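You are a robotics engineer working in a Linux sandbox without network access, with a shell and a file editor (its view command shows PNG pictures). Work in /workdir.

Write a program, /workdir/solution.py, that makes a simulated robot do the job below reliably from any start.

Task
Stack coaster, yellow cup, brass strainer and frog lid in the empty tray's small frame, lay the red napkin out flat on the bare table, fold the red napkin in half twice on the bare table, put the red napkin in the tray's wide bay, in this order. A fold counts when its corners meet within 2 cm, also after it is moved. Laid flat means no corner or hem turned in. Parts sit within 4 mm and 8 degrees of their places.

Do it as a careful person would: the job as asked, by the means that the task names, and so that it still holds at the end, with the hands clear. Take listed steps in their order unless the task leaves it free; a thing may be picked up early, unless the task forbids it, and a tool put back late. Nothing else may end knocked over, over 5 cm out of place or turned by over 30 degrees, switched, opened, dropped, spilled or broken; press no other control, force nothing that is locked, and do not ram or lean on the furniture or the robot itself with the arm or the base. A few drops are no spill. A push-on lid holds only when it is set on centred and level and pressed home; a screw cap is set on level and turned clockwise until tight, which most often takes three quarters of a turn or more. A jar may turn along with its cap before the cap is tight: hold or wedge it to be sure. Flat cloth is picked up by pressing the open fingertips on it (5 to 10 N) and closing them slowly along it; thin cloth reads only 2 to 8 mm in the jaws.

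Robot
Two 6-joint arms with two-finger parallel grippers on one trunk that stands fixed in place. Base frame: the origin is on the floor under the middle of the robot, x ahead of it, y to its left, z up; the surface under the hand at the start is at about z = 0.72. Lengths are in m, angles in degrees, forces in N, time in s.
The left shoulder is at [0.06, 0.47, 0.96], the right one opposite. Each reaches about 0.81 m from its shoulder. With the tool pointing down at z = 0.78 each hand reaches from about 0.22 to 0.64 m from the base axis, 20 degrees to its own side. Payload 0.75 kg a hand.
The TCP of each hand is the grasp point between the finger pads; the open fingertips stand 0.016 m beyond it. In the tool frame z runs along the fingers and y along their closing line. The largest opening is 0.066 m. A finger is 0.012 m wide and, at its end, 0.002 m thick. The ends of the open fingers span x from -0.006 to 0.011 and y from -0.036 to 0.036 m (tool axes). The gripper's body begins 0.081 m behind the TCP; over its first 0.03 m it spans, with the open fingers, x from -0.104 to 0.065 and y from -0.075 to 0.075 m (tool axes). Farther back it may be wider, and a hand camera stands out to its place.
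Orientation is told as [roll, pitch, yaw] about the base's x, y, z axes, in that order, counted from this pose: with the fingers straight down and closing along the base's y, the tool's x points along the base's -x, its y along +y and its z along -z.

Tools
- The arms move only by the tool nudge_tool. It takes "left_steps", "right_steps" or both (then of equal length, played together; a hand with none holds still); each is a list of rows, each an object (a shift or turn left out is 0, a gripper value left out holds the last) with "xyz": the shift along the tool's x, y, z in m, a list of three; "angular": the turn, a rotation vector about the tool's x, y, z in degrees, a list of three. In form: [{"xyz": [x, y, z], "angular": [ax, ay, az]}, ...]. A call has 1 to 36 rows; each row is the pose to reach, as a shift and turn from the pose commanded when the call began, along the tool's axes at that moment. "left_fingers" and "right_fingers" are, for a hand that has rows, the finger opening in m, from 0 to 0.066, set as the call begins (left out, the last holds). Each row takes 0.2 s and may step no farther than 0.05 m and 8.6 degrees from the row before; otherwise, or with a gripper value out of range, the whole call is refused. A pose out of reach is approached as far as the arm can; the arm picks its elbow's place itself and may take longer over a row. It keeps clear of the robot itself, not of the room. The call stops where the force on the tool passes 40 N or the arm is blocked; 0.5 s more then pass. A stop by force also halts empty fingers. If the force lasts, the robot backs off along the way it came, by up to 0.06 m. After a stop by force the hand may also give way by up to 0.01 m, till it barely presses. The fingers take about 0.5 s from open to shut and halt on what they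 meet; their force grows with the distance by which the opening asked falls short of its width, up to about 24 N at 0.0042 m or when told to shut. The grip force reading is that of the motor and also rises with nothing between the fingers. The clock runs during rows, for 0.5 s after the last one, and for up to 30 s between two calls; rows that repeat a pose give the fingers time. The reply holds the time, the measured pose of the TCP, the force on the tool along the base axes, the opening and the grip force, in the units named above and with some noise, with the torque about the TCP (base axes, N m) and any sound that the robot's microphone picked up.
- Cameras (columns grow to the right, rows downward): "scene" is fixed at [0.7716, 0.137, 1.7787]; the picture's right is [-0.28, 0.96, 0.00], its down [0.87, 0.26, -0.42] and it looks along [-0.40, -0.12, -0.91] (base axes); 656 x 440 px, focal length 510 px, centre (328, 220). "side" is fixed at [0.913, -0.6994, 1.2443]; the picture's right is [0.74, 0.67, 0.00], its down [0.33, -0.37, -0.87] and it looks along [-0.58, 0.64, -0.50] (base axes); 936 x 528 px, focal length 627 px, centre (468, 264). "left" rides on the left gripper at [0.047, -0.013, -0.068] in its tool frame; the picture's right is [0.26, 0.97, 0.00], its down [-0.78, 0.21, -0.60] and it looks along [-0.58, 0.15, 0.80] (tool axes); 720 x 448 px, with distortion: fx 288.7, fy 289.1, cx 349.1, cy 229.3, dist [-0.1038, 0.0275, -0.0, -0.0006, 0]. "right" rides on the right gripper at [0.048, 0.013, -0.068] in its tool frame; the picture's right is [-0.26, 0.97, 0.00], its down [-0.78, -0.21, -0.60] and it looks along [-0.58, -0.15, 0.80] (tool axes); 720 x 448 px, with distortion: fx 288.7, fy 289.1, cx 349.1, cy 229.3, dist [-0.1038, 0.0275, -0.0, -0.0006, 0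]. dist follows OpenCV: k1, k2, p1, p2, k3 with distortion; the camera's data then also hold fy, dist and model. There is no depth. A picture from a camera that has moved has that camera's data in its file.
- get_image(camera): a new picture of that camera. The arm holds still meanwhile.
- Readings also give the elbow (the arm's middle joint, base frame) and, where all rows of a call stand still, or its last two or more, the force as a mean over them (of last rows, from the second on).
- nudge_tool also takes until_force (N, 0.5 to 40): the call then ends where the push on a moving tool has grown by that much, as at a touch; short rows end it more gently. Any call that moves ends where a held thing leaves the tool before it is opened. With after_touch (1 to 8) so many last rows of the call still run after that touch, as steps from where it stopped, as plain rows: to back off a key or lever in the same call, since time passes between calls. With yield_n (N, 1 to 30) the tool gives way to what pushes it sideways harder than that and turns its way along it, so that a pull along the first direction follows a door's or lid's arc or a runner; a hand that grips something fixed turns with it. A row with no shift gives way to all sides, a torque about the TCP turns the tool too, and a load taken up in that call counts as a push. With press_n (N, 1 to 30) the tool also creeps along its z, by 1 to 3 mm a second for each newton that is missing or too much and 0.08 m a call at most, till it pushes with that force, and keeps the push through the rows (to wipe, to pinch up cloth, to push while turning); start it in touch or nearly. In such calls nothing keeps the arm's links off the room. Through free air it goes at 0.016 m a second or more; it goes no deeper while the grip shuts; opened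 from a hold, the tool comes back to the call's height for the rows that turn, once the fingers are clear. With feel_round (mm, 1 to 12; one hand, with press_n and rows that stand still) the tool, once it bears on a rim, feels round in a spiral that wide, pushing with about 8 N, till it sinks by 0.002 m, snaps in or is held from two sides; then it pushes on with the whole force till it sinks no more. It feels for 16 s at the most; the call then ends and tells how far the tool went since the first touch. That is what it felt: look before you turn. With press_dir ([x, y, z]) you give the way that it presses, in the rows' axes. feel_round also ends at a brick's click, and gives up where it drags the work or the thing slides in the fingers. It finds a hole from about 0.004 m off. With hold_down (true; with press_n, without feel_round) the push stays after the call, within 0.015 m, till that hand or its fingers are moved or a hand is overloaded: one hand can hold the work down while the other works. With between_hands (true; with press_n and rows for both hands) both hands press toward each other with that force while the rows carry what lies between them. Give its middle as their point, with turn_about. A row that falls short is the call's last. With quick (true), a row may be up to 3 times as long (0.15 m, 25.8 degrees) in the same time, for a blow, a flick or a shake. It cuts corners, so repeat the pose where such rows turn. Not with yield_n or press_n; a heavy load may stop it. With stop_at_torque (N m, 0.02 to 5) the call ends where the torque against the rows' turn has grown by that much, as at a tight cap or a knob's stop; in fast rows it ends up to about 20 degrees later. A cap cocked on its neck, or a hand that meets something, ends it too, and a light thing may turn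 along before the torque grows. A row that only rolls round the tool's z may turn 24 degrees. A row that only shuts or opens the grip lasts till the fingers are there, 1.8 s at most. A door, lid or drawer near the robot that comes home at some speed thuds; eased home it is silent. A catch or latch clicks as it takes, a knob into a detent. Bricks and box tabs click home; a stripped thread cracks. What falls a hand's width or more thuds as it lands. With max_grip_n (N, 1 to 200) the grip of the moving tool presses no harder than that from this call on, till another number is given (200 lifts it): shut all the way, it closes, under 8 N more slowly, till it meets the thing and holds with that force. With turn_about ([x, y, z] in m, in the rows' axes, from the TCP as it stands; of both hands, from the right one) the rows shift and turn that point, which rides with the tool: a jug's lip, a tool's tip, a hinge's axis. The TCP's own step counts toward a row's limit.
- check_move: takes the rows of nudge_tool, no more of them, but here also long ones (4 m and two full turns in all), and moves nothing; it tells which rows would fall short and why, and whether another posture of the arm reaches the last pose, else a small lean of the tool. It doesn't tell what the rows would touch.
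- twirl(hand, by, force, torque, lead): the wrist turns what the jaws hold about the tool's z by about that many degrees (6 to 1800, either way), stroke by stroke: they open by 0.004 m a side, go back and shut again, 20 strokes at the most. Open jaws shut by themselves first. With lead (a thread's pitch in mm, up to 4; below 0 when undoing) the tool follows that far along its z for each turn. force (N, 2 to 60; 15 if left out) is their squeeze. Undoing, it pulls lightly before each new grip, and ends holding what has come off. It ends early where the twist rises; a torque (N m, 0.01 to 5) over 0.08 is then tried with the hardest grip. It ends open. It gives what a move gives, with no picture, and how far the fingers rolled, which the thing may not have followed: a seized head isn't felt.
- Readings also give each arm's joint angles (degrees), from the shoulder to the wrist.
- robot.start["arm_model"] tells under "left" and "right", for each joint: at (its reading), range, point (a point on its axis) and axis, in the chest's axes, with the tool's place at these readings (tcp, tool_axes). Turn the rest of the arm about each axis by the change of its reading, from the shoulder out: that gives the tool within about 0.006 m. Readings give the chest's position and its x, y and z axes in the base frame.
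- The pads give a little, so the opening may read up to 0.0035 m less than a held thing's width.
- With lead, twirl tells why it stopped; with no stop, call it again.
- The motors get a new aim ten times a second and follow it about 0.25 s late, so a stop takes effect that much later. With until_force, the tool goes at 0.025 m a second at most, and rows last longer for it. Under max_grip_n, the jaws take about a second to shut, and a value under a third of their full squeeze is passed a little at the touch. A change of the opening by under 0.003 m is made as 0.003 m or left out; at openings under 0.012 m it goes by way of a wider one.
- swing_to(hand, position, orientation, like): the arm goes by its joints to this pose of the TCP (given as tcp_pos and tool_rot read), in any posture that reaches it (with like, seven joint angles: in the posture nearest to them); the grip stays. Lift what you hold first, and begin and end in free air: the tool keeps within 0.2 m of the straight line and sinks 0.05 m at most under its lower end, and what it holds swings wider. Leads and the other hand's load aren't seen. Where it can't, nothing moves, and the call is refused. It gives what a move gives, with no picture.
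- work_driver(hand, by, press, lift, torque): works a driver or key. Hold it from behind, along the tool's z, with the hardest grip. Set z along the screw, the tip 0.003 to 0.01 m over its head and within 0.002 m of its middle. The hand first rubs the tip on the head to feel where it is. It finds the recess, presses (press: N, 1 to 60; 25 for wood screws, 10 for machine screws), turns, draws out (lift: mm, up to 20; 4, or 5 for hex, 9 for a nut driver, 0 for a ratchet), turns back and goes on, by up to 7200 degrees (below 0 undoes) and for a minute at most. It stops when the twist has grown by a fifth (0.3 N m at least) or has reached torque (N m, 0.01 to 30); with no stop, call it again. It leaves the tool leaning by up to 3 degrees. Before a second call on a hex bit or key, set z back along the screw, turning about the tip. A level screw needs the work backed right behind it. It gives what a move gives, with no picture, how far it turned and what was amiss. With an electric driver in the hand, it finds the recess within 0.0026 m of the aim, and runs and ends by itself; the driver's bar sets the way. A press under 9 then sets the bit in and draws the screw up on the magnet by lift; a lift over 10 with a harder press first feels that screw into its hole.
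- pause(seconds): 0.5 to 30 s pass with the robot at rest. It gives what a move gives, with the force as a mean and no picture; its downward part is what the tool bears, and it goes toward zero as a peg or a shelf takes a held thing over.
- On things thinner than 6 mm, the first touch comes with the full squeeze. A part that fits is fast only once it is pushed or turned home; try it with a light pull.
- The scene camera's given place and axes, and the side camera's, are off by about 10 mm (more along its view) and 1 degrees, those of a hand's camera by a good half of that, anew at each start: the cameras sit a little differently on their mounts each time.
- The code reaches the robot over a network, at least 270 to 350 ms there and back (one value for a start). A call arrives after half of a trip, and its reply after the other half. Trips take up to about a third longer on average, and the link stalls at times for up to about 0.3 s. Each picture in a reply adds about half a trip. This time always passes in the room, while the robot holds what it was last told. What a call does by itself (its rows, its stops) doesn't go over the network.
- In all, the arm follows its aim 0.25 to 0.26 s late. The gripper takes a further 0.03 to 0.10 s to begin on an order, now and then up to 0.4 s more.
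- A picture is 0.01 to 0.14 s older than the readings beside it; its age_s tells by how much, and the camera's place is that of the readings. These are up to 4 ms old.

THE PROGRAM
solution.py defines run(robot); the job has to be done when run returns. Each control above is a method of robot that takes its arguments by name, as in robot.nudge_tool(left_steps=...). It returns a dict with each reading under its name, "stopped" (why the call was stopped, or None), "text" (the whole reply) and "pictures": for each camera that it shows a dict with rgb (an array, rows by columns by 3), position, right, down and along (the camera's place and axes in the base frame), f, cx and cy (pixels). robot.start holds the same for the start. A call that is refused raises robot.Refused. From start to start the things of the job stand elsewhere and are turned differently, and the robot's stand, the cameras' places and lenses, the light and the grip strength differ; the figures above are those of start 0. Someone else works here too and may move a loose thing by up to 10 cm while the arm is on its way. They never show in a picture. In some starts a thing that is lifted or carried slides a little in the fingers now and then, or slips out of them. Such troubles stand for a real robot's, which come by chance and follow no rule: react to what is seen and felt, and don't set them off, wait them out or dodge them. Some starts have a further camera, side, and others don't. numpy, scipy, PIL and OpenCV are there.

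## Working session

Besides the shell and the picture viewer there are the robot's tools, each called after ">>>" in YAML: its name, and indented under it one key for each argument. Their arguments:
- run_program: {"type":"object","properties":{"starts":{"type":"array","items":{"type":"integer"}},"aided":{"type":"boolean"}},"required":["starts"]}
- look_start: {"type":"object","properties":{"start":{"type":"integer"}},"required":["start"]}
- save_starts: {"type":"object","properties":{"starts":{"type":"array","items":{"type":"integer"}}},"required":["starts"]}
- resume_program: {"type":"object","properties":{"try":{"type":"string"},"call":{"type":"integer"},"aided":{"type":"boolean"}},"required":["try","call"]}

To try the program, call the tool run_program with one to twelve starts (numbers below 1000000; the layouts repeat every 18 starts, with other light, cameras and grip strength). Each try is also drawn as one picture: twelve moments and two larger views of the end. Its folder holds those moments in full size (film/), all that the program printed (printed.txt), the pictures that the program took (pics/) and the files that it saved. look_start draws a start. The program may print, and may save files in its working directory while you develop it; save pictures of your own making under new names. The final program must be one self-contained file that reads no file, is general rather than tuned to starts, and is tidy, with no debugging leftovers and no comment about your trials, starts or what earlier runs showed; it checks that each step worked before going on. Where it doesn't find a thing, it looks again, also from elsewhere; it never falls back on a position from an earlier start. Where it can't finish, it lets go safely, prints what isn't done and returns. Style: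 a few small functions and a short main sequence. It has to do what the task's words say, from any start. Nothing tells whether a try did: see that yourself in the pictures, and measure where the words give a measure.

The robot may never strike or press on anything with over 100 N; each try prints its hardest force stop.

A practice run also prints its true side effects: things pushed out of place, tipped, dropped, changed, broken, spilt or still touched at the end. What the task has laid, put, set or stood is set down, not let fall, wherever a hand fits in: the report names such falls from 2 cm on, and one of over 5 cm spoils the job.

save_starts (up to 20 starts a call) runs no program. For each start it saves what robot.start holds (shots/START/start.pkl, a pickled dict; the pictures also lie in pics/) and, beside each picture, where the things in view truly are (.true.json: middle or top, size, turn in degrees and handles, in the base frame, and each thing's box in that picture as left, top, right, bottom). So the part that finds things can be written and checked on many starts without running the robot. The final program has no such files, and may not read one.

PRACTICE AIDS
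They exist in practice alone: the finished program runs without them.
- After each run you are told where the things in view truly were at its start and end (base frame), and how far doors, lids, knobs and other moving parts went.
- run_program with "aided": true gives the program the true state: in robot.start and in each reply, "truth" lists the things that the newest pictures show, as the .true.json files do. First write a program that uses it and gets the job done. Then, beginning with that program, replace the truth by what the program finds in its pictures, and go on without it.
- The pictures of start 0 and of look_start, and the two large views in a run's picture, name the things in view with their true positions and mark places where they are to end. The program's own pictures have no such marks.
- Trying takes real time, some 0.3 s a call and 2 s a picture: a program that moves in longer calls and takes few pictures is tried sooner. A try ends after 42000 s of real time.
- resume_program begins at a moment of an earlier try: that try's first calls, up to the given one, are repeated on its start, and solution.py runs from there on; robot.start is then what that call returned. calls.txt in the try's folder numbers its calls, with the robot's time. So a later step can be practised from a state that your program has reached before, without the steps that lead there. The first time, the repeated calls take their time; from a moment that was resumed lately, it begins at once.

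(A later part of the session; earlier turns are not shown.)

View /workdir/tmp/v.png

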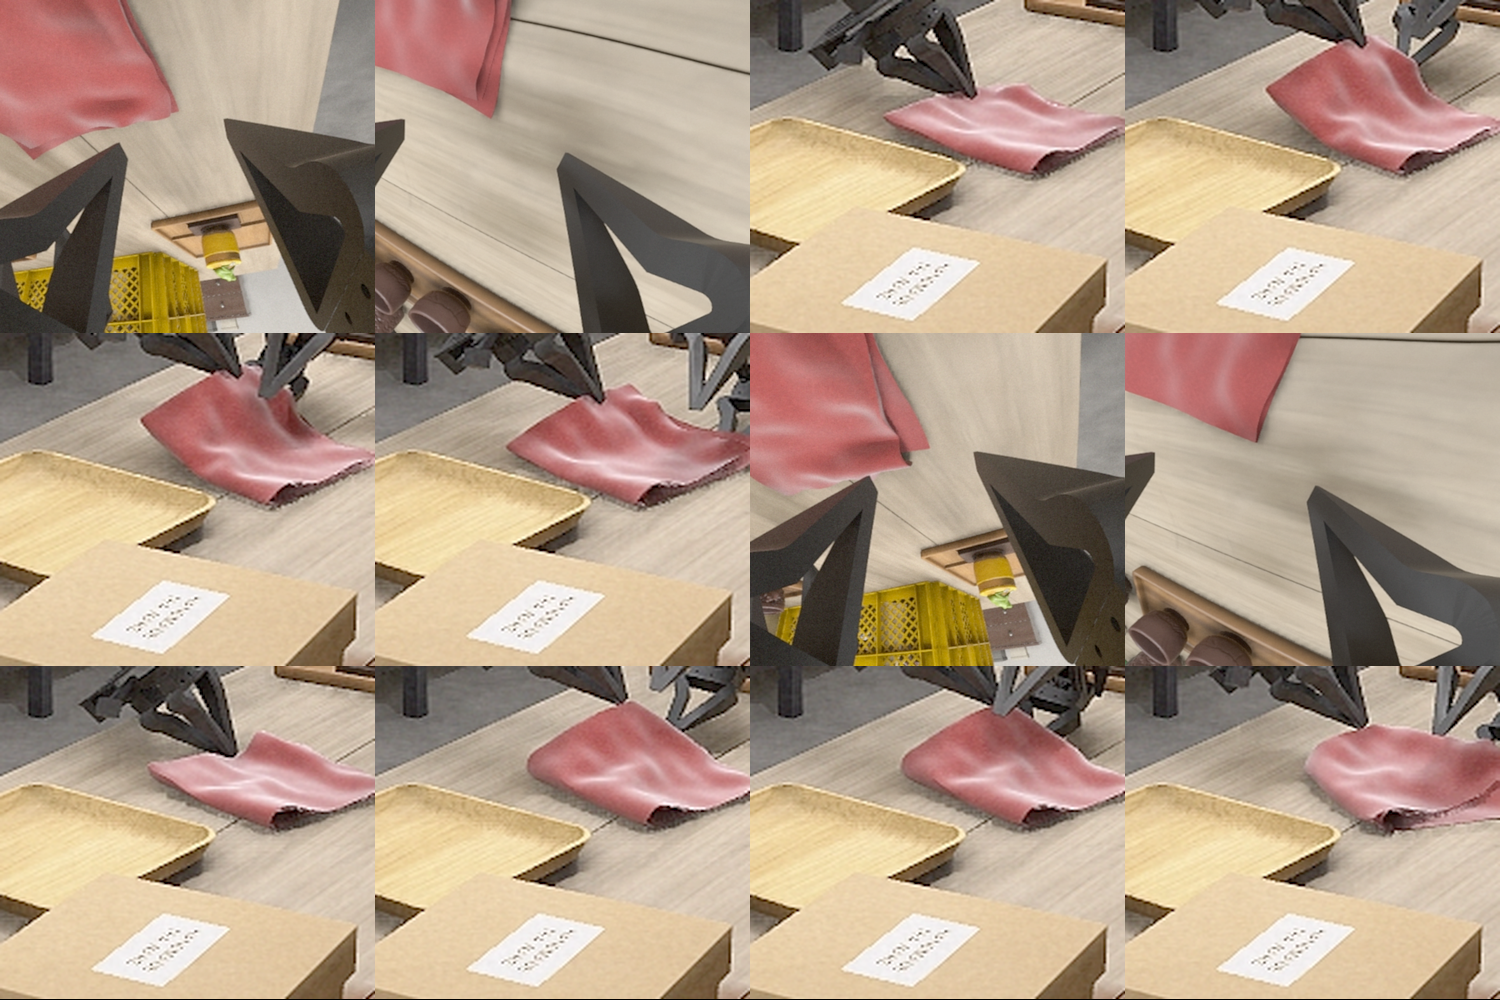

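```bash
cd /workdir; cat src/h_turn*.py; cat src/h_fold*.py
```

```text
# ---------------------------------------------------------------- the second fold, and stowing
# One hand lifts an end of the folded napkin a little by its crease. The other one passes a finger under the raised
# hem and along it to the open corner. So it takes all layers there by their faces, flat and in line.

# Stations of that finger: shares of its depth and of the hem, height and share of its roll; and height of the crease.
SLIDE = [(-.9, 1, .03, 1, .05), (-.3, 1, .014, 1, .05), (.95, 1, .004, 1, .05), (1, .45, .003, .5, .048), (1, 0, .003, 0, .025)]


class End:
    """The right (side 1) or left end of the folded napkin. Its axes run into the cloth, to the crease and up."""

    def __init__(self, corner, yaw, side, opposite=None):
        self.corner, self.yaw, self.side, self.opposite = at_height(corner, 0), yaw, side, opposite
        self.axes = np.array([toward(yaw), toward(yaw + 90 * side), UP])

    def at(self, *offset):
        return self.corner + np.array(offset) @ self.axes

    def sight(self, view):
        """Puts the open corner where a picture shows it. False if it does not."""
        corner = Outline(view, self.corner, .08, .006).squared(self.corner, -self.axes[:2])
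        DBG('sight', self, corner)
        self.corner = self.corner if corner is None else corner
        return corner is not None

    def crease_hand(self, tip, share):
        """The hand that holds the crease, after a share of the turn."""
        return tilted(hand_pose(tip, self.yaw + 190 + 135 * share), self.yaw - 125, 32)

    def corner_hand(self, tip, tilt, lean, roll=0):
        """The hand that holds the open corner, tilted into the cloth, leaning and rolled away from the crease."""
        return tilted(hand_pose(tip, self.yaw - (90 + roll) * self.side, lean), self.yaw, tilt)


def standing(pose, width, point):
    """The tilted hand, opened to a width, with the middle of its lower fingertip just over a point."""
    edge = apply(pose, [[x, -np.sign(pose[2, 1]) * (width / 2 + .002), 0] for x in (-.006, .011)])
    return shifted(pose, point - np.r_[edge.mean(0)[:2], edge[:, 2].min()])


def pinch_crease(rig, arm, end, guess, along, depth):
    """Presses one fingertip on the table beside the crease's end, and shuts the hand as that wedges under it."""
    rig.travel({arm: aimed(guess, end.yaw + 180, 20, .09)}, grip=.045, max_grip_n=200)
    crease = Outline(rig.look(arm), guess, .07, .006).squared(guess, end.axes[:2] * [[-1], [1]])
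    if crease is None:
        return False
    DBG('crease', end, crease)
    goal = cheapest(rig, arm, [(abs(lean - 20) - 3 * tilt, standing(tilted(hand_pose(crease, end.yaw + 180, lean), end.yaw - 90 * end.side, tilt),
                                                          .045, crease + [along, .008, .002] @ end.axes))
                               for lean in range(5, 46, 5) for tilt in range(15, 41, 5)], .045)
    rig.steer({arm: shifted(goal, UP * .03)})
    rig.lower({arm: goal}, hover=.012, within=.003)
    rig.move({arm: shifted(goal, -end.axes[1] * depth)}, speed=0.04, free=False)
    for width in (.045, .027, .016, 0):
        sunk = {arm: shifted(arm.pose, UP * (width - arm.width) / 2 * abs(arm.pose[2, 1]) * P.get('sink', .7))}
        rig.move(sunk, sunk, sunk, grip=width, **arm.pressing(P.get('fm', 5)))
    DBG('pinched', end, arm)
    return has_cloth(arm)


def ear_length(view):
    """How far the cloth reaches up the lower finger of the open hand."""
    backs, across = np.meshgrid(np.arange(0, .05, .001), -np.sign(view.hand[2, 1]) * np.arange(.018, .04, .001))
    tints = view.from_above(apply(view.hand, np.dstack([0 * backs - .012, across, -backs])))[0]
    return .007 + .65 * backs[tints[..., 0] - tints[..., 1] > .2].max(initial=0)


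def take_corner(rig, arm, lifter, end, bite):
    """Raises the pinched crease, slides a finger in under it and on to the open corner, and shuts the hand there."""
    def raised(height):
        return {lifter: shifted(pinch, [0, -height ** 2 / .22, height] @ end.axes)}

    def slide(tilt, lean, back, roll):
        run = (lifter.tip - end.corner) @ end.axes[1] - bite
        return [{arm: standing(end.corner_hand(end.corner, tilt, lean - back * rolled, roll * rolled), OPEN,
                               end.at(into * bite, bite - .007 + run * share, height))} | raised(crease)
                for into, share, height, rolled, crease in SLIDE]

    pinch = lifter.pose
    rig.steer(raised(.03), raised(.05), speed=0.05)
    if not (end.sight(rig.look(arm)) and has_cloth(lifter)):
        rig.steer(raised(.015), speed=0.05)
        return False
    way = min((slide(*angles) for angles in product((57, 53, 49, 45), (10, -5), (0, 12, 24), (0, 15, 30))),
              key=lambda way: max(rig.strain(way), .002))
    for part in (way[:2], way[2:3], way[3:]):
        rig.steer(*part, give=(.001, 5, 10, 10), speed=0.05)
        DBG('slide', end, arm)
    finger = arm.pose[:3, 1] * -np.sign(arm.pose[2, 1]) * arm.width / 2
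    end.bite, end.span = end.axes @ (arm.tip + finger - end.corner), (pinch[:3, 3] - arm.tip) @ end.axes[1]
    end.ear = ear_length(rig.look(arm))
    rig.steer({arm: shifted(arm.pose, .6 * finger)}, give=FREE, grip=0, speed=0.03)
    return has_cloth(arm, lifter)


def slip_off(rig, arm):
    """Opens the hand a little and draws it back along its fingers."""
    rig.stay([arm], grip=.024)
    rig.steer({arm: arm.pose @ frame(position=-UP * .05)}, give=FREE, speed=0.06)


def take_end(rig, side, along, depth, bite, thickness):
    """Takes an end of the folded napkin in both hands, anew while layers are missing. Returns the end, or None."""
    lifter, taker = rig.arms[::side]
    for least in (thickness, 0, 0):
        corners = overview(rig).corners()
        crease, corner, opposite = corners[[1, 2, 3] if side > 0 else [0, 3, 2]]
        end = End(corner, heading(side * np.array([1, -1, -1, 1]) @ corners), side, opposite)
        DBG('end', end)
        rig.travel({taker: end.corner_hand(end.at(-.03, -.01, .085), 30, 0)}, grip=OPEN, max_grip_n=200)
        taken = pinch_crease(rig, lifter, end, crease, along, depth) and take_corner(rig, taker, lifter, end, bite)
        DBG('taken', end, taken)
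        if taken and taker.width > least:
            return end
        for arm in (taker, lifter):
            slip_off(rig, arm)
    return None


def turn_over(rig, end):
    """Draws the strip along by its held end, turns that over like a page and lays it on the other end.

    How high the end is lifted sets the length of the upper half. If that is short, it drags the lower corner along.
    """
    def hands(angle, radius):
        ray, share = [-np.cos(np.radians(angle)), 0, np.sin(np.radians(angle))] @ far.axes, angle / 180
        tip = far.at(-SIDE / 2, end.bite[1] - P.get('out', .007) * share, .004) + ray * radius
        return {rig.left: far.crease_hand(tip + far.axes[1] * (end.span - .002 - .002 * share) + ray * (end.ear - .008) * share, share),
                rig.right: far.corner_hand(tip, 60 - 50 * share, 10)}

    def swing(*stations):
        rig.steer(*[hands(*station) for station in stations], give=(.002, 15, 20, 15), speed=0.06)
        view, lower, before = rig.look(rig.right), End(far.corner, -90, -1), far.corner
        view.clear[:, :int(view.project(rig.right.tip)[0]) + 10] = 0
        lower.sight(view)
        far.corner = lower.corner
        DBG('far', far)
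        return far.corner[1] - before[1]

    x, y, _ = end.opposite
    clear = DISH.place[1] + .085 * np.abs(toward(DISH.yaw)).sum()
    far, lift, reach = End([x, min(max(clear + SIDE / 2 + .01, (x - .42) / 2), y)], 90, 1), SIDE / 2 - end.ear - P.get('lift', .013), SIDE / 2 - end.ear - P.get('reach', .011)
    first = hands(25, .09)
    ahead = far.axes[0] * max(rig.right.tip[1] - first[rig.right][1, 3] - .02, 0)
    rig.steer({arm: shifted(first[arm], ahead) for arm in rig.arms}, give=(.002, 15, 20, 15), speed=0.06, free=False)
    swing((25, .09), (60, .08))
    for attempt in range(3):
        swing((90, lift), (120, lift - .005))
        dragged = swing((145, reach), (165, reach))
        if dragged < .005:
            break
        swing((130, lift - .015))
        lift += dragged / 2
    rig.steer(hands(P.get('last', 174), reach), give=(.002, 15, 20, 15), speed=0.04, free=False)
    DBG('far', far)
    smooth_off(rig, rig.arms, far.axes[0])


def smooth_off(rig, arms, way):
    """Lets go of corners that stand up between the fingers, and wipes them down along a way."""
    rig.stay(arms, grip=P.get('op', .026))
    DBG('off', arms[-1])
    rig.steer({arm: shifted(arm.pose, way * P.get('wipe', .045) + UP * .004) for arm in arms}, give=(.002, 15, 20, 15), speed=0.04)
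    DBG('off', arms[-1])
    rig.steer(lifted(now(arms), .07), give=FREE)


def fold_again(rig):
    """Folds the strip in half."""
    end = take_end(rig, 1, P.get('along2', .025), P.get('deep2', .008), P.get('bite2', .028), 0)
    if not end:
        return False
    turn_over(rig, end)
    return overview(rig).fills(.145, .14, .018)


def fold_napkin(rig):
    """Lays the napkin out and folds it twice; begins anew if a fold does not come out."""
    for attempt in range(P.get('tries', 3)):
        lay_out(rig)
        if fold_once(rig) and fold_again(rig):
            return
        let_go(rig, rig.arms)
    raise Trouble("the corners do not meet")


# Stations of the hand that lays the folded napkin down: x, y and height from its middle, lean and tilt.
STAND = [(-.005, -.07, .19, 30, 0), (-.005, -.072, .15, 30, 5), (.02, -.05, .122, 20, 15), (.036, -.005, .095, 13, 28),
         (.042, .028, .058, 12, 38), (.042, .04, .022, 12, 40)]


def make_room(rig):
    """Draws the folded napkin away from the stack, if a hand would not fit between them."""
    corners = overview(rig).corners()
    by = corners[[0, 3], 1].mean() - TRAY.place[1] + .3
    if by > .015:
        tow(rig, corners[1:3].mean(0) + [0, .035, 0], toward(-90) * by)


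def stow(rig):
    """Lifts the folded napkin by its open corner, stands it on its fold in the tray's wide bay and lays it down."""
    def hand(place, x, y, height, lean, tilt):
        return {rig.left: place @ tilted(hand_pose([x, y, height], 0, lean), -90, tilt)}

    make_room(rig)
    end = take_end(rig, -1, P.get('along3', .04), P.get('deep3', .015), P.get('bite3', .035), P.get('thick', .0024))
    if not end:
        raise Trouble("cannot pick up the folded napkin")
    slip_off(rig, rig.right)
    park(rig, [rig.right])
    here, bay = level(end.at(.07, .07, 0), end.yaw + 90), TRAY.pose @ frame(position=[0, .044, .006])
    rig.steer(*[hand(here, *station) for station in ((.04, .03, .07, 15, 32), (.01, .02, .13, 25, 15), (-.02, .03, .19, 30, 0))], speed=0.08)
    DBG('carry', 'up')
    rig.travel(hand(bay, 0, -.02, .28, 30, 0), over=.29, give=HELD, speed=0.12)
    for way in (STAND[:2], STAND[2:4], STAND[4:]):
        rig.steer(*[hand(bay, *station) for station in way], give=(.002, 15, 20, 15), speed=0.07)
        DBG('carry', 'lay')
    slip_off(rig, rig.left)
    DBG('off', rig.left)
    if not overview(rig).fills(.145, .14, .02):
        raise Trouble("the napkin has come unfolded")


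def DBG(*a):
    pass


# ---------------------------------------------------------------- the first fold
# The hands pinch both ends of the napkin's middle line and lift it by them. Then they draw it toward the robot
# and down, so that the two hanging halves come to lie on each other.
P = {}

RIDGE = (0.001, 20, 6, 3)    # how readily hands yield that hold this line
HEMS = ([0, 3], [1, 2])      # near and far corner of the left and the right hem
PINCH, PRESS = 0.033, 8      # finger opening and force with which the pinch begins
# Stations of the draw: distance from its end, height, and tilt of the hands.
DRAW = [(.21, .15, 10), (.21, .125, 10), (.16, .095, 10), (.11, .08, 15), (.055, .055, 25), (0, .02, 35)]


def radial(arm, point, line):
    """The heading along a line that points away from the arm's shoulder."""
    outward = heading(point - arm.shoulder)
    return outward + wrap(line - outward, 180)


def hem_axes(corners, hem):
    """The directions along a hem, and out of the cloth there."""
    near, far = corners[hem]
    along = unit(far - near)
    return along, np.cross(along, UP) * np.sign(np.cross(along, UP) @ (near - corners.mean(0)))


def hem_ends(outlines, corners, hem):
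    """Both ends of a hem, each in the outline for its corner; None where hidden."""
    along, out = hem_axes(corners, hem)
    return [outlines[k].farthest(corners[k], way * along + .3 * out) for k, way in zip(hem, (-1, 1))]


def corner_outlines(rig, corners):
    """The napkin's outline at each corner, as the hand on that side sees it from above."""
    outlines, line = {}, heading(corners[0] - corners[1])
    for pair in zip(*HEMS):
        rig.travel({arm: aimed(at_height(corners[k], 0), radial(arm, corners.mean(0), line), 0, .09)
                    for arm, k in zip(rig.arms, pair)}, over=.07, grip=.06)
        for arm, k in zip(rig.arms, pair):
            outlines[k] = Outline(rig.look(arm), .6 * corners[k] + .4 * corners.mean(0), .14)
    return outlines


def hem_middle(outlines, corners, hem):
    """The point that is to be pinched, or None if the hem is not where it was."""
    (along, out), ends = hem_axes(corners, hem), hem_ends(outlines, corners, hem)
    if any(end is None for end in ends):
        return None
    middle = np.mean(ends, 0) - along * .001
    rim = np.vstack([outlines[k].rim[outlines[k].real] for k in hem]) - middle
    rim = rim[(np.abs(rim @ along) < .03) & (np.abs(rim @ out) < .035)]
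    return at_height(middle + out * (np.median(rim @ out) - .012), .002) if len(rim) > 30 else None


def line_grips(rig, points):
    """Both hands' poses on two points: in reach, clear of each other and leaning inward a little."""
    leans, line = np.arange(-50, 51, 5), heading(points[0] - points[1])
    picks = np.indices((len(leans), len(leans))).reshape(2, -1)
    poses = {arm: np.array([edge_pose(point, radial(arm, np.mean(points, 0), line), lean) for lean in leans])[pick]
             for arm, point, pick in zip(rig.arms, points, picks)}
    strain = rig.room.strain(poses, {arm: PINCH + .008 for arm in rig.arms}, rig.arms).max(1)
    best = np.argmin(((leans[picks] - 15) ** 2).sum(0) / 1e6 + strain)
    DBG('grips', leans[picks[:, best]], strain[best], points)
    return {arm: poses[arm][best] for arm in poses} if strain[best] < Room.MARGIN else None


def bear_down(rig, shifts, grip=None):
    """Presses the hands on the table while their fingertips swing along it, about the point where the arm gives."""
    swings = {arm: np.r_[shift[:2], 0, np.cross(shift, UP) / .28] for arm, shift in shifts.items()}
    down = -unit(sum(arm.pose[2, :3] for arm in shifts))
    rig.send({arm: [arm.row(nudged(arm.sent, swing * share)) for share in (.5, 1, 1)] for arm, swing in swings.items()},
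             grip, {"press_n": PRESS, "press_dir": down.tolist()})


def land(rig, arm, goal):
    """Presses the open fingertips on the cloth, again and again until they are centred on the goal."""
    aim, inward = goal, unit((arm.shoulder - goal[:3, 3]) * [1, 1, 0])
    for attempt in range(4):
        for height in (.05, .03)[not attempt:]:
            rig.move(lifted({arm: aim}, height))
        rig.move({arm: aim}, speed=0.04, free=False)
        bear_down(rig, {arm: inward * .0056})
        miss = (arm.tip - goal[:3, 3]) * [1, 1, 0]
        DBG('land', arm, goal)
        if abs(miss @ goal[:3, 1]) < .0015 and norm(miss) < .004:
            break
        aim = shifted(aim, -miss)


def iron(rig, arm, goal):
    """Presses flat the pleat that an earlier pinch has left."""
    for width in (.026, .004):
        rig.move(lifted({arm: goal}, .025), grip=width)
        rig.move({arm: goal}, speed=0.04, free=False)
        rig.press(arm, 10, 3)
        rig.move(lifted({arm: goal}, .04))
    rig.move(lifted({arm: goal}, .04), grip=PINCH)


def pinch_line(rig, goals, pleated):
    """Shuts both hands on the cloth at once, so that one ridge rises between them."""
    rig.travel(lifted(goals, .04), over=.06, give=RIDGE, grip=PINCH, max_grip_n=200)
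    for arm in pleated:
        iron(rig, arm, goals[arm])
    DBG('before', goals, PINCH)
    for arm in sorted(goals, key=lambda arm: goals[arm][0, 3]):
        land(rig, arm, goals[arm])
    DBG('stage', goals, PINCH)
    for width in (PINCH - .008, PINCH - .016):
        bear_down(rig, {arm: (goals[arm][:3, 3] - arm.tip) * .8 for arm in goals}, width)
        DBG('stage', goals, PINCH)
    rig.stay(rig.arms, grip=0)


def uneven(rig, before, goals):
    """The hands that hold no cloth, or have not drawn it in alike from both sides."""
    corners, view, arms = before.corners(), rig.look(), []
    after = [Outline(view, corner, .07) for corner in corners]
    for arm, hem in zip(rig.arms, HEMS):
        along, drift = hem_axes(corners, hem)[0], arm.tip - goals[arm][:3, 3]
        ends = zip(hem_ends([before] * 4, corners, hem), hem_ends(after, corners, hem), (1, -1))
        drawn = [way * ((new - old - drift) @ along + .002) for old, new, way in ends if old is not None and new is not None]
        DBG('drawn', arm, drawn)
        even = drawn and np.ptp(drawn) < .013 and abs(np.mean(drawn) - .014) < .008
        arms += [] if even and has_cloth(arm) else [arm]
    return arms


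def pinch_middle(rig):
    """Pinches the napkin's middle line, anew while the pinch is uneven. Returns the line's length, or None."""
    pleated = []
    for attempt in range(3):
        outline = overview(rig)
        corners = outline.corners()
        outlines = corner_outlines(rig, corners)
        points = [hem_middle(outlines, corners, hem) for hem in HEMS]
        if goals := all(point is not None for point in points) and line_grips(rig, points):
            pinch_line(rig, goals, pleated)
            pleated = uneven(rig, outline, goals)
            if not pleated or (attempt == 2 and has_cloth(*rig.arms)):
                return norm(points[0] - points[1])
            bear_down(rig, {arm: 0 * UP for arm in rig.arms}, PINCH)
            let_go(rig, rig.arms, PINCH)
    return None


def carried(held, place, yaw, tilt):
    """The hands that hold a line, moved so that it lies at a place across a heading, and tilted toward that."""
    left, right = (pose[:3, 3] for pose in held.values())
    motion = level(place, yaw) @ np.linalg.inv(level(at_height((left + right) / 2, 0), heading(left - right) - 90))
    return {arm: tilted(motion @ pose, yaw, tilt) for arm, pose in held.items()}


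def draw_stations(held, end):
    return [carried(held, end + [ahead, 0, height], 0, tilt) for ahead, height, tilt in DRAW]


def draw_ends(rig):
    """Points where the draw can end, each with a cost: best with a gap to the dish, and in reach of the left hand."""
    x = max(rig.room.edge + .016, .305)
    low, high = lane(rig.room, x, SIDE / 2 + .012)
    ends = [at_height([x + ahead, aside], 0)
            for aside in np.linspace(max(low, -.1), max(min(high, .12), low), 13) for ahead in (0, .012, .025)]
    return [(abs(end[1] - max(.045, low + .07)) + abs(end[0] - .33) + 4 * max(norm((end - rig.left.shoulder)[:2]) - .55, 0), end)
            for end in ends]


def easiest_end(rig, held):
    """The end of the draw for which the hands have to turn aside least."""
    def cost(option):
        stations = fill(draw_stations(held, option[1]), 0.04, 12)
        eased, strain = rig.ease(stations, RIDGE)
        twist = max(norm(gap(planned[arm], poses[arm])[1][::2]) for planned, poses in zip(stations, eased) for arm in held)
        return option[0] + 15 * strain + .2 * twist

    return min(draw_ends(rig), key=cost)[1]


def draw_down(rig, slack):
    """Lifts the pinched line, pulls it taut, draws the napkin down toward the robot and lets go."""
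    line = rig.left.tip - rig.right.tip
    held = {arm: shifted(arm.pose, unit(line) * slack * side / 2) for arm, side in zip(rig.arms, (1, -1))}
    (ahead, height, tilt), yaw, end = DRAW[0], wrap(heading(line) - 90), easiest_end(rig, held)
    first, last = at_height(rig.right.tip + line / 2, height), end + [ahead, 0, height]
    rig.steer(lifted(held, .03), give=RIDGE, speed=0.08)
    rig.steer(lifted(held, height - .005), give=RIDGE, speed=0.08)
    rig.steer(*[carried(held, first + (last - first) * share ** 2, yaw * (1 - share), tilt * share)
                for share in (.25, .5, .75, 1)], give=RIDGE, speed=0.1)
    rig.steer(*draw_stations(held, end)[1:], give=RIDGE, speed=0.06)
    DBG('down', end)
    rig.stay(rig.arms, grip=.025)
    rig.steer({arm: shifted(arm.pose, [-.012, 0, .03]) for arm in rig.arms}, speed=0.05)
    rig.steer(lifted(now(rig.arms), .05), give=FREE)


def fold_once(rig):
    """Folds the flat napkin in half. True if it then lies as a neat strip."""
    length = pinch_middle(rig)
    if not length:
        return False
    draw_down(rig, np.clip(P.get('taut', .266) - length, .01, .03))
    return overview(rig).fills(.283, .143, .018)
```

```bash
cd /workdir; cat src/f_cloth*.py; cat src/i_main*.py
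```

```text
# ---------------------------------------------------------------- seeing and gripping the napkin

SIDE = 0.268                 # length of a hem as it lies
HOLD = 0.121                 # half the distance between two hands that hold a hem by its corners

Corner = namedtuple("Corner", "tip inward angle")


class Outline:
    """The napkin's outline in a square area of a picture, taken to lie at a height over the table."""

    def __init__(self, view, middle, half, height=0.003):
        cell = max(0.0007, half / 280)
        points = grid(middle[:2] - half, middle[:2] + half, cell, height)
        tints, seen = view.from_above(points)
        red = ndimage.binary_opening(seen & (tints[..., 0] - tints[..., 1] > (.2 if isinstance(view.mount, Arm) else .4)))
        rims = cv2.findContours(red.astype(np.uint8), cv2.RETR_EXTERNAL, cv2.CHAIN_APPROX_NONE)[0]
        rim = max(rims, key=cv2.contourArea, default=np.zeros((1, 1, 2), np.int32))
        column, row = rim[:, 0].T
        run = np.r_[0, np.cumsum(norm(np.diff(points[row, column], axis=0)))]
        even = np.searchsorted(run, np.arange(0, run[-1] + 1e-6, 0.001)).clip(0, len(run) - 1)
        self.rim = points[row, column][even]
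        self.real = ndimage.binary_erosion(seen, iterations=4)[row, column][even]
        self.area = cv2.contourArea(rim) * cell ** 2
        inside = cv2.fillPoly(np.zeros(red.shape, np.uint8), [rim], 1)
        self.middle = points[inside > 0].mean(0)
        self.inner = points[::4, ::4][ndimage.distance_transform_edt(inside)[::4, ::4] * cell > .026]

    def tips(self, span=22, widest=125):
        """Its corners anticlockwise, as judged over span mm of the rim."""
        back, ahead = (unit(np.roll(self.rim, step, 0) - self.rim) for step in (span, -span))
        sharp = np.where(np.cross(ahead, back)[:, 2] > 0, dot(back, ahead), -1) + 1e-9 * np.arange(len(back))
        peaks = (sharp == ndimage.maximum_filter1d(sharp, 2 * span, mode="wrap")) & (sharp > np.cos(np.radians(widest)))
        found = []
        for index in np.flatnonzero(peaks & ndimage.minimum_filter1d(self.real, span, mode="wrap")):
            near, inward = np.take(self.rim, index + np.arange(-6, 7), 0, mode="wrap"), back[index] + ahead[index]
            found.append(Corner(near[np.argmin(near @ inward)], heading(inward), np.degrees(np.arccos(sharp[index]))))
        return found

    def tip_near(self, point, within, **options):
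        """The corner that is nearest to a point, or None."""
        near = [corner for corner in self.tips(**options) if norm((corner.tip - point)[:2]) < within]
        return min(near, key=lambda corner: norm((corner.tip - point)[:2]), default=None)

    def farthest(self, corner, way):
        """The point of the rim near a corner that lies farthest along a way; None if that is out of sight."""
        near = norm((self.rim - corner)[:, :2]) < .045
        index = np.argmax(self.rim @ way + near)
        return self.rim[index] if near[index] and self.real[index] else None

    def squared(self, corner, ways):
        """Where the two outermost edges near a corner would meet, given the ways out across them; None if hidden."""
        tip = self.farthest(corner, ways.sum(0))
        if tip is None:
            return None
        beyond = (self.rim[self.real & (norm(self.rim - tip) < .03)] - tip) @ ways.T
        return at_height(tip + beyond.max(0) @ ways, 0)

    def fills(self, length, width, slack):
        """Whether it is about a rectangle of this size."""
        size = sorted(cv2.minAreaRect(self.rim[:, :2].astype(np.float32))[1])
        return np.allclose(size, [width, length], atol=slack) and self.area > (.92 - 6 * slack) * size[0] * size[1]

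    def corners(self):
        """Its outermost points near left, near right, far right and far left."""
        yaw = wrap(cv2.minAreaRect(self.rim[:, :2].astype(np.float32))[2], 90)
        return np.array([self.rim[np.argmax(self.rim @ toward(yaw + 135 + 90 * k))] for k in range(4)])


def overview(rig, height=0.003):
    """The napkin's outline in the scene picture."""
    return Outline(look_over(rig), np.array([rig.room.edge + .2, TRAY.place[1] - .3]), 0.5, height)


def pinch_pose(tip, inward, bite, yaw, lean):
    """The fingertips on the table either side of a corner, reaching in from its tip as far as the bite."""
    pose = hand_pose([0, 0, 0], yaw, lean)
    end = apply(pose, np.outer(np.linspace(-.006, .011, 18), [1, 0, 0]))
    low = end[:, 2].min()
    return shifted(pose, at_height(tip + toward(inward) * (bite - max(end[end[:, 2] < low + .003] @ toward(inward))), -low))


def stance(rig, arm, tip, inward, width=0.05, bite=0.023):
    """What the easiest pinch of a corner costs, and its pose as a function of the corner's place."""
    options = [(2 * abs(turn_) + abs(tilt - 10), inward + turn_, tilt)
               for turn_ in range(-30, 31, 5) for tilt in range(-20, 51, 5)]
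    poses = np.array([pinch_pose(tip, inward, bite, yaw, tilt) for _, yaw, tilt in options])
    over = rig.room.arm_strain(arm, poses, width)[1].max(1)
    brink = poses[:, 0, 3] - np.abs(poses[:, 0, 1]) * width / 2 < rig.room.edge
    costs = np.array([cost for cost, *_ in options]) + 3000 * np.maximum(over + .003, 0) + NO_WAY * (brink | (over > .005))
    return costs.min(), lambda place: pinch_pose(place, inward, bite, *options[costs.argmin()][1:])


def cheapest(rig, arm, options, width):
    """Of these poses, each with a cost, the best one that the arm can take."""
    over = rig.room.arm_strain(arm, np.array([pose for _, pose in options]), width)[1].max(1)
    return options[np.argmin([cost for cost, _ in options] + 1e4 * np.maximum(over + .008, 0))][1]


def has_cloth(*arms):
    return all(.0006 < arm.width < .012 for arm in arms)


def close_ups(rig, corners, width):
    """Looks at a corner with each hand, and returns where they truly are; None if one is not there."""
    rig.travel({arm: aimed(at_height(tip, 0), yaw, -5, .08) for arm, (tip, yaw) in corners.items()}, over=.1, grip=width)
    found = {arm: Outline(rig.look(arm), tip, .07).tip_near(tip, .03, widest=140) for arm, (tip, _) in corners.items()}
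    return found if all(found.values()) else None


def sweep(rig, goals, width):
    """Sets the open fingertips on the table and shuts them on the cloth between them."""
    rig.steer(lifted(goals, .03), give=(0.003, 10, 10, 5), grip=width, max_grip_n=200)
    rig.lower(goals, hover=.014, within=.002)
    for arm in goals:
        rig.press(arm, 6, 3)
        arm.floor = np.clip(arm.tip[2] - goals[arm][2, 3] + .001, -.005, .002)
        for force in (6, 4, 3):
            if arm.width > .012:
                rig.press(arm, force, 2, grip=0)
    return has_cloth(*goals)


def pinch_corners(rig, corners):
    """Takes a corner of a single layer in each hand."""
    found = close_ups(rig, {arm: (tip, heading(stance(rig, arm, tip, inward)[1](tip)[:3, 1]) - 90)
                            for arm, (tip, inward, _) in corners.items()}, 0.05)
    if found is None:
        return False
    plans = {arm: stance(rig, arm, found[arm][0], corners[arm][1]) for arm in found}
    return all(cost < NO_WAY for cost, _ in plans.values()) and sweep(
        rig, {arm: pose(found[arm][0]) for arm, (_, pose) in plans.items()}, 0.05)


def edge_pose(point, yaw, lean):
    """A hand with the lowest part of its fingertips on a point."""
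    return hand_pose(point, yaw, lean) @ frame(position=[-.0025 - .0085 * np.clip(lean / 8, -1, 1), 0, 0])


def tow(rig, point, by):
    """Presses two fingertips on the cloth and draws it along the table."""
    arm, point = min(rig.arms, key=lambda arm: norm(point + by / 2 - arm.shoulder)), at_height(point, .004)
    touch = {arm: cheapest(rig, arm, [(lean, edge_pose(point, heading(point - arm.shoulder), lean))
                                      for lean in range(0, 46, 5)], .04)}
    rig.travel(lifted(touch, .03), grip=.04)
    rig.move(touch, speed=0.04, free=False)
    rig.press(arm, 3, 3)
    rig.steer({arm: shifted(arm.pose, by + unit(by) * .01)}, give=LEVEL, speed=0.05, **arm.pressing(3))
    rig.steer(lifted(now([arm]), .05), give=FREE)


def let_go(rig, arms, width=0.045):
    """Opens and lifts those of the hands that are not wide open."""
    if arms := [arm for arm in arms if arm.width < .063]:
        rig.stay(arms, grip=width)
        rig.steer(lifted(now(arms), .05), give=FREE, speed=0.08)




# ---------------------------------------------------------------- the job

def withdraw(rig):
    """Sets down whatever the hands still hold, and takes them clear."""
    for arm in rig.arms:
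        if .0006 < arm.width < .059:
            floor = rig.room.top_near(arm.tip, .03) + .003
            rig.move({arm: shifted(arm.pose, UP * min(0, floor - arm.tip[2]))}, speed=0.04, free=False, until_force=10)
            rig.stay([arm], grip=OPEN)
            rig.move(lifted(now([arm]), .06), speed=0.06)
    park(rig)


def run(robot):
    rig = Rig(robot)
    steps = {"find the things": survey,
             **{f"stack the {part.name}": partial(stack, part=part) for part in PARTS},
             "lay out and fold the napkin": fold_napkin,
             "put the napkin in the tray": stow}
    try:
        for name in list(steps):
            steps[name](rig)
            del steps[name]
    except Trouble as trouble:
        print(f"Not done: {'; '.join(steps)}. Reason: {trouble}.")
        with suppress(Trouble):
            withdraw(rig)
```

```bash
cd /workdir; cat src/g_lay*.py; cat b.sh; ls dev; cat dev/var.py; cat dev/x44*.py; cat l.sh
```

```text
# ---------------------------------------------------------------- laying the napkin out

def lane(room, x, half):
    """The lowest and highest y along which a thing of this half width can be drawn over bare table toward x."""
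    free = [y for y in np.arange(DISH.place[1], TRAY.place[1], .005)
            if room.bare([at_height([x + ahead, y], 0) for ahead in np.arange(0, SIDE, .02)], 0.005)]
    if len(free) * .005 < SIDE:
        raise Trouble("there is no room on the table for the napkin")
    half = min(half, (free[-1] - free[0]) / 2)
    return free[0] + half, free[-1] - half


def lay_site(room):
    """Where the middle of the flat napkin's near hem is to lie."""
    x = max(room.edge + .03, .29)
    return at_height([x, np.clip(0, *lane(room, x, SIDE / 2 + .05))], 0)


def take_wad(rig, arm, wad, yaw):
    """Pinches a wad of the heaped napkin lightly, at about this heading."""
    goal = cheapest(rig, arm, [(abs(turn_) + lean, hand_pose(wad, yaw + turn_, lean))
                               for turn_ in range(-70, 71, 10) for lean in range(0, 41, 5)], .06)
    rig.travel({arm: shifted(goal, UP * .07)}, grip=.06, max_grip_n=12)
    if rig.room.top_near(wad, 0) > TABLE and not still_there(DISH, rig.look(arm)):
        return False
    rig.lower({arm: goal}, hover=.035, within=.002)
    rig.press(arm, 6, 3)
    rig.press(arm, 6, 1, grip=0)
    return arm.width > .002


def draw_out(rig, heap, site):
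    """Draws the heap low out of the dish and round a bend, hand after hand, so that two corners trail flat."""
    yaw = DISH.yaw + 90
    wad = at_height(heap + toward(yaw - 10) * .043, .075)
    bend = at_height([site[0] + .075, min(TRAY.place[1] - .225, DISH.place[1] + .39)], .065)
    way = [*zip(np.linspace(wad, bend - [0, .04, 0], 7), np.linspace(yaw, 88, 7)),
           (bend + [.025, -.01, 0], 70), (bend + [.095, 0, -.015], 50)]
    for arm, about in ((rig.right, 0), (rig.left, -180)):
        part = list(takewhile(lambda station: norm((station[0] - arm.shoulder)[:2]) < .7, way))
        if len(part) < 2 or not take_wad(rig, arm, at_height(part[0][0], .008), part[0][1] + about):
            return
        twist, way = heading(arm.pose[:3, 1]) - 90 - part[0][1], way[len(part) - 1:]
        part.append((at_height(part[-1][0], .015), part[-1][1]))
        rig.steer(*[{arm: hand_pose(tip, yaw + twist, 10)} for tip, yaw in part], speed=0.1, free=False)
        let_go(rig, [arm])
        park(rig)


def lies_flat(room, outline):
    """Whether the napkin lies square to the robot on the bare table, stretched out and with four sharp corners."""
    corners = outline.corners()
    sides, diagonals = (norm(corners - np.roll(corners, step, 0)) for step in (1, 2))
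    return (sides.min() > .24 and diagonals.min() > .346 and outline.area > .064 and room.bare(corners, 0)
            and abs(heading(corners[2:].sum(0) - corners[:2].sum(0))) < 12
            and all(outline.tip_near(corner, .008, span=16, widest=115) for corner in corners))


def handy(rig, arm, tip, inward, margin=.012, cost=110):
    """Whether a hand can pinch a corner there."""
    return rig.room.bare([tip], margin) and stance(rig, arm, tip, inward)[0] < cost


def fetch(rig, arm, tip, inward):
    """Draws a corner into the reach of the hand that is to pinch it."""
    shifts = [toward(way) * by for way in range(0, 360, 30) for by in (.04, .08, .12, .16)]
    for shift in sorted(shifts, key=lambda shift: norm(tip + shift - arm.shoulder) + 2 * norm(shift)):
        if handy(rig, arm, tip + shift, inward, .02, 90):
            return tow(rig, tip + toward(inward) * .035, shift)


def best_pair(rig, outline, tried):
    """A corner for each hand: best both ends of a straight hem, and not at places that have been tried."""
    def cost(pair):
        chord = pair[1].tip - pair[0].tip
        first, last = (np.argmin(norm(outline.rim - corner.tip)) for corner in pair)
        rim = np.roll(outline.rim, -first, 0)[:(last - first) % len(outline.rim) + 1]
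        bulge, askew = np.abs(np.cross(rim - rim[0], unit(chord))).max(), wrap(heading(chord) + 90)
        return (bulge + max(.19 - norm(chord), 0) + np.interp(askew, [-180, -105, 0, 105, 180], [.3, 0, 0, .005, .3])
                + sum(max(angle - 98, 0) / 600 - .02 * handy(rig, arm, tip, inward) for arm, (tip, inward, angle) in zip(rig.arms, pair))
                + sum(.06 for tips in tried if norm(tips - [corner.tip for corner in pair]).max() < .045))

    pairs = [pair for pair in permutations(outline.tips(widest=140), 2) if norm(pair[0].tip - pair[1].tip) > .12]
    if not pairs:
        raise Trouble("cannot see two corners of the napkin")
    return min(pairs, key=cost)


def spread(rig, site, half):
    """Lifts the napkin by the two held corners, twice half apart, and lays it down from its far hem to the site."""
    def hem(ahead, height, lean=10):
        return {arm: hand_pose(site + [ahead, half * side, height + arm.floor], -45 * side, lean)
                for arm, side in zip(rig.arms, (1, -1))}

    far = min(.345, .675 - site[0])
    rig.steer(lifted(now(rig.arms), .04), speed=0.08)
    rig.steer(hem(.08, .15), hem(.2, .31, 35), hem(far, .30, 55), give=(0.003, 15, 20, 15), free=False)
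    rig.steer(hem(far - .005, .245, 55), hem(.205, .21, 35), hem(.125, .16, 20), hem(.055, .08), hem(.012, .025),
              give=(0.002, 15, 20, 15), speed=0.1, free=False)
    rig.steer(hem(.002, .006), speed=0.06, free=False)


def trails_curled(rig, site):
    """Whether the napkin lies open beyond the hands, but with a far corner turned in."""
    outline = Outline(rig.look(), site + [SIDE / 2, 0, 0], .22)
    far = [outline.tip_near(site + [.25, side * SIDE / 2, 0], .04, span=16, widest=115) for side in (1, -1)]
    return any(far) and not all(far)


def lay_by(rig, pair, site):
    """Lays the napkin out by two corners. False if it did not come to that."""
    corners = dict(zip(rig.arms, pair))
    DBG('hem', corners)
    for arm, (tip, inward, _) in corners.items():
        if not handy(rig, arm, tip, inward):
            fetch(rig, arm, tip, inward)
            return False
    if not pinch_corners(rig, corners):
        return False
    sharp = all(corner.angle < 105 for corner in pair)
    spread(rig, site, HOLD if sharp else np.clip(norm(pair[0].tip - pair[1].tip) / 2, .085, HOLD))
    if sharp and has_cloth(*rig.arms) and trails_curled(rig, site):
        spread(rig, site, HOLD)
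    return True


def lay_out(rig):
    """Lays the napkin out flat on the bare table.

    Its wrinkles shorten one diagonal. The layers of the folds line up best if that one starts at the near left.
    """
    lays, tried = 0, []
    for attempt in range(P.get('lay', 14)):
        outline, site = overview(rig), lay_site(rig.room)
        diagonals = norm(outline.corners()[:2] - outline.corners()[2:])
        if lies_flat(rig.room, outline) and (diagonals[0] < diagonals[1] + .002 or lays > 2):
            return
        with suppress(Trouble):
            if norm((outline.middle - DISH.place)[:2]) < .15:
                draw_out(rig, overview(rig, .02).middle, site)
            else:
                pair = best_pair(rig, outline, tried)
                tried.append(np.array([corner.tip for corner in pair]))
                if lay_by(rig, pair, site):
                    tried.append(np.array([arm.tip for arm in rig.arms]))
                    lays += 1
        let_go(rig, rig.arms)
    raise Trouble("the napkin does not lie flat")
#!/bin/sh
cd /workdir; ./build.sh dev/st.py dev/pt.py dev/log3.py dev/var.py dev/x44.py "$@"
cam.py
col.py
fit0.py
fit1.py
fit2.py
fric.py
hooks.py
kin.py
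log1.py
log2.py
log3.py
pt.py
q.txt
sfm.py
st.py
t1.py
var.py
x1.py
x10.py
x11.py
x12.py
x13.py
x14.py
x15.py
x2.py
x20.py
x21.py
x22.py
x23.py
x24.py
x25.py
x26.py
x27.py
x3.py
x30.py
x31.py
x32.py
x33.py
x34.py
x35.py
x36.py
x37.py
x38.py
x39.py
x4.py
x40.py
x41.py
x42.py
x43.py
x44.py
x45.py
x46.py
x5.py
x6.py
x7.py
x8.py
x9.py
VAR=dict(b1=[-.001],w1=[.031,.035],lay=[9])
def variant(robot):
    r=np.random.default_rng(int(robot.start['pictures']['scene']['rgb'].sum())); return {k:v[int(r.integers(len(v)))] for k,v in VAR.items()}
def run(robot):
    P.update(popq() if robot.start['t']>1 else variant(robot)); log('RES P',P)
    R,rig,tag,X=begin(robot,P.get('force')); HAS.update(rig=rig,o1=X.get('o1'))
    try:
        if tag is None:
            survey(rig)
            for p in PARTS: stack(rig,p)
            park(rig); rig.look(); log('RES final',[trel(p)[:2] for p in PARTS]); sv('stacked'); tag='stacked'
        if tag in('stacked','laid'): lay_out(rig); fold_once(rig); tag='t1'
        if tag=='t1':
            if not overview(rig).fills(.283,.143,.035): raise Trouble('F1')
            fold_again(rig)
            if not overview(rig).fills(.145,.14,.04): raise Trouble('F2')
        try: stow(rig)
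        finally: look_over(rig); h_stow(0,rig)
    except Trouble as e: log('RES Trouble',e); tc()
    except Exception: log('RES Error',traceback.format_exc()[-600:])
    dump(R)
#!/bin/sh
# l.sh RUN [regex] [width]: RES lines
for d in runs/$1_*; do echo "== $d"; grep ^RES $d/dev.txt | grep -E "${2:-.}" | cut -c5-${3:-200} | sed 's/, /,/g; s/  */ /g'; done
```

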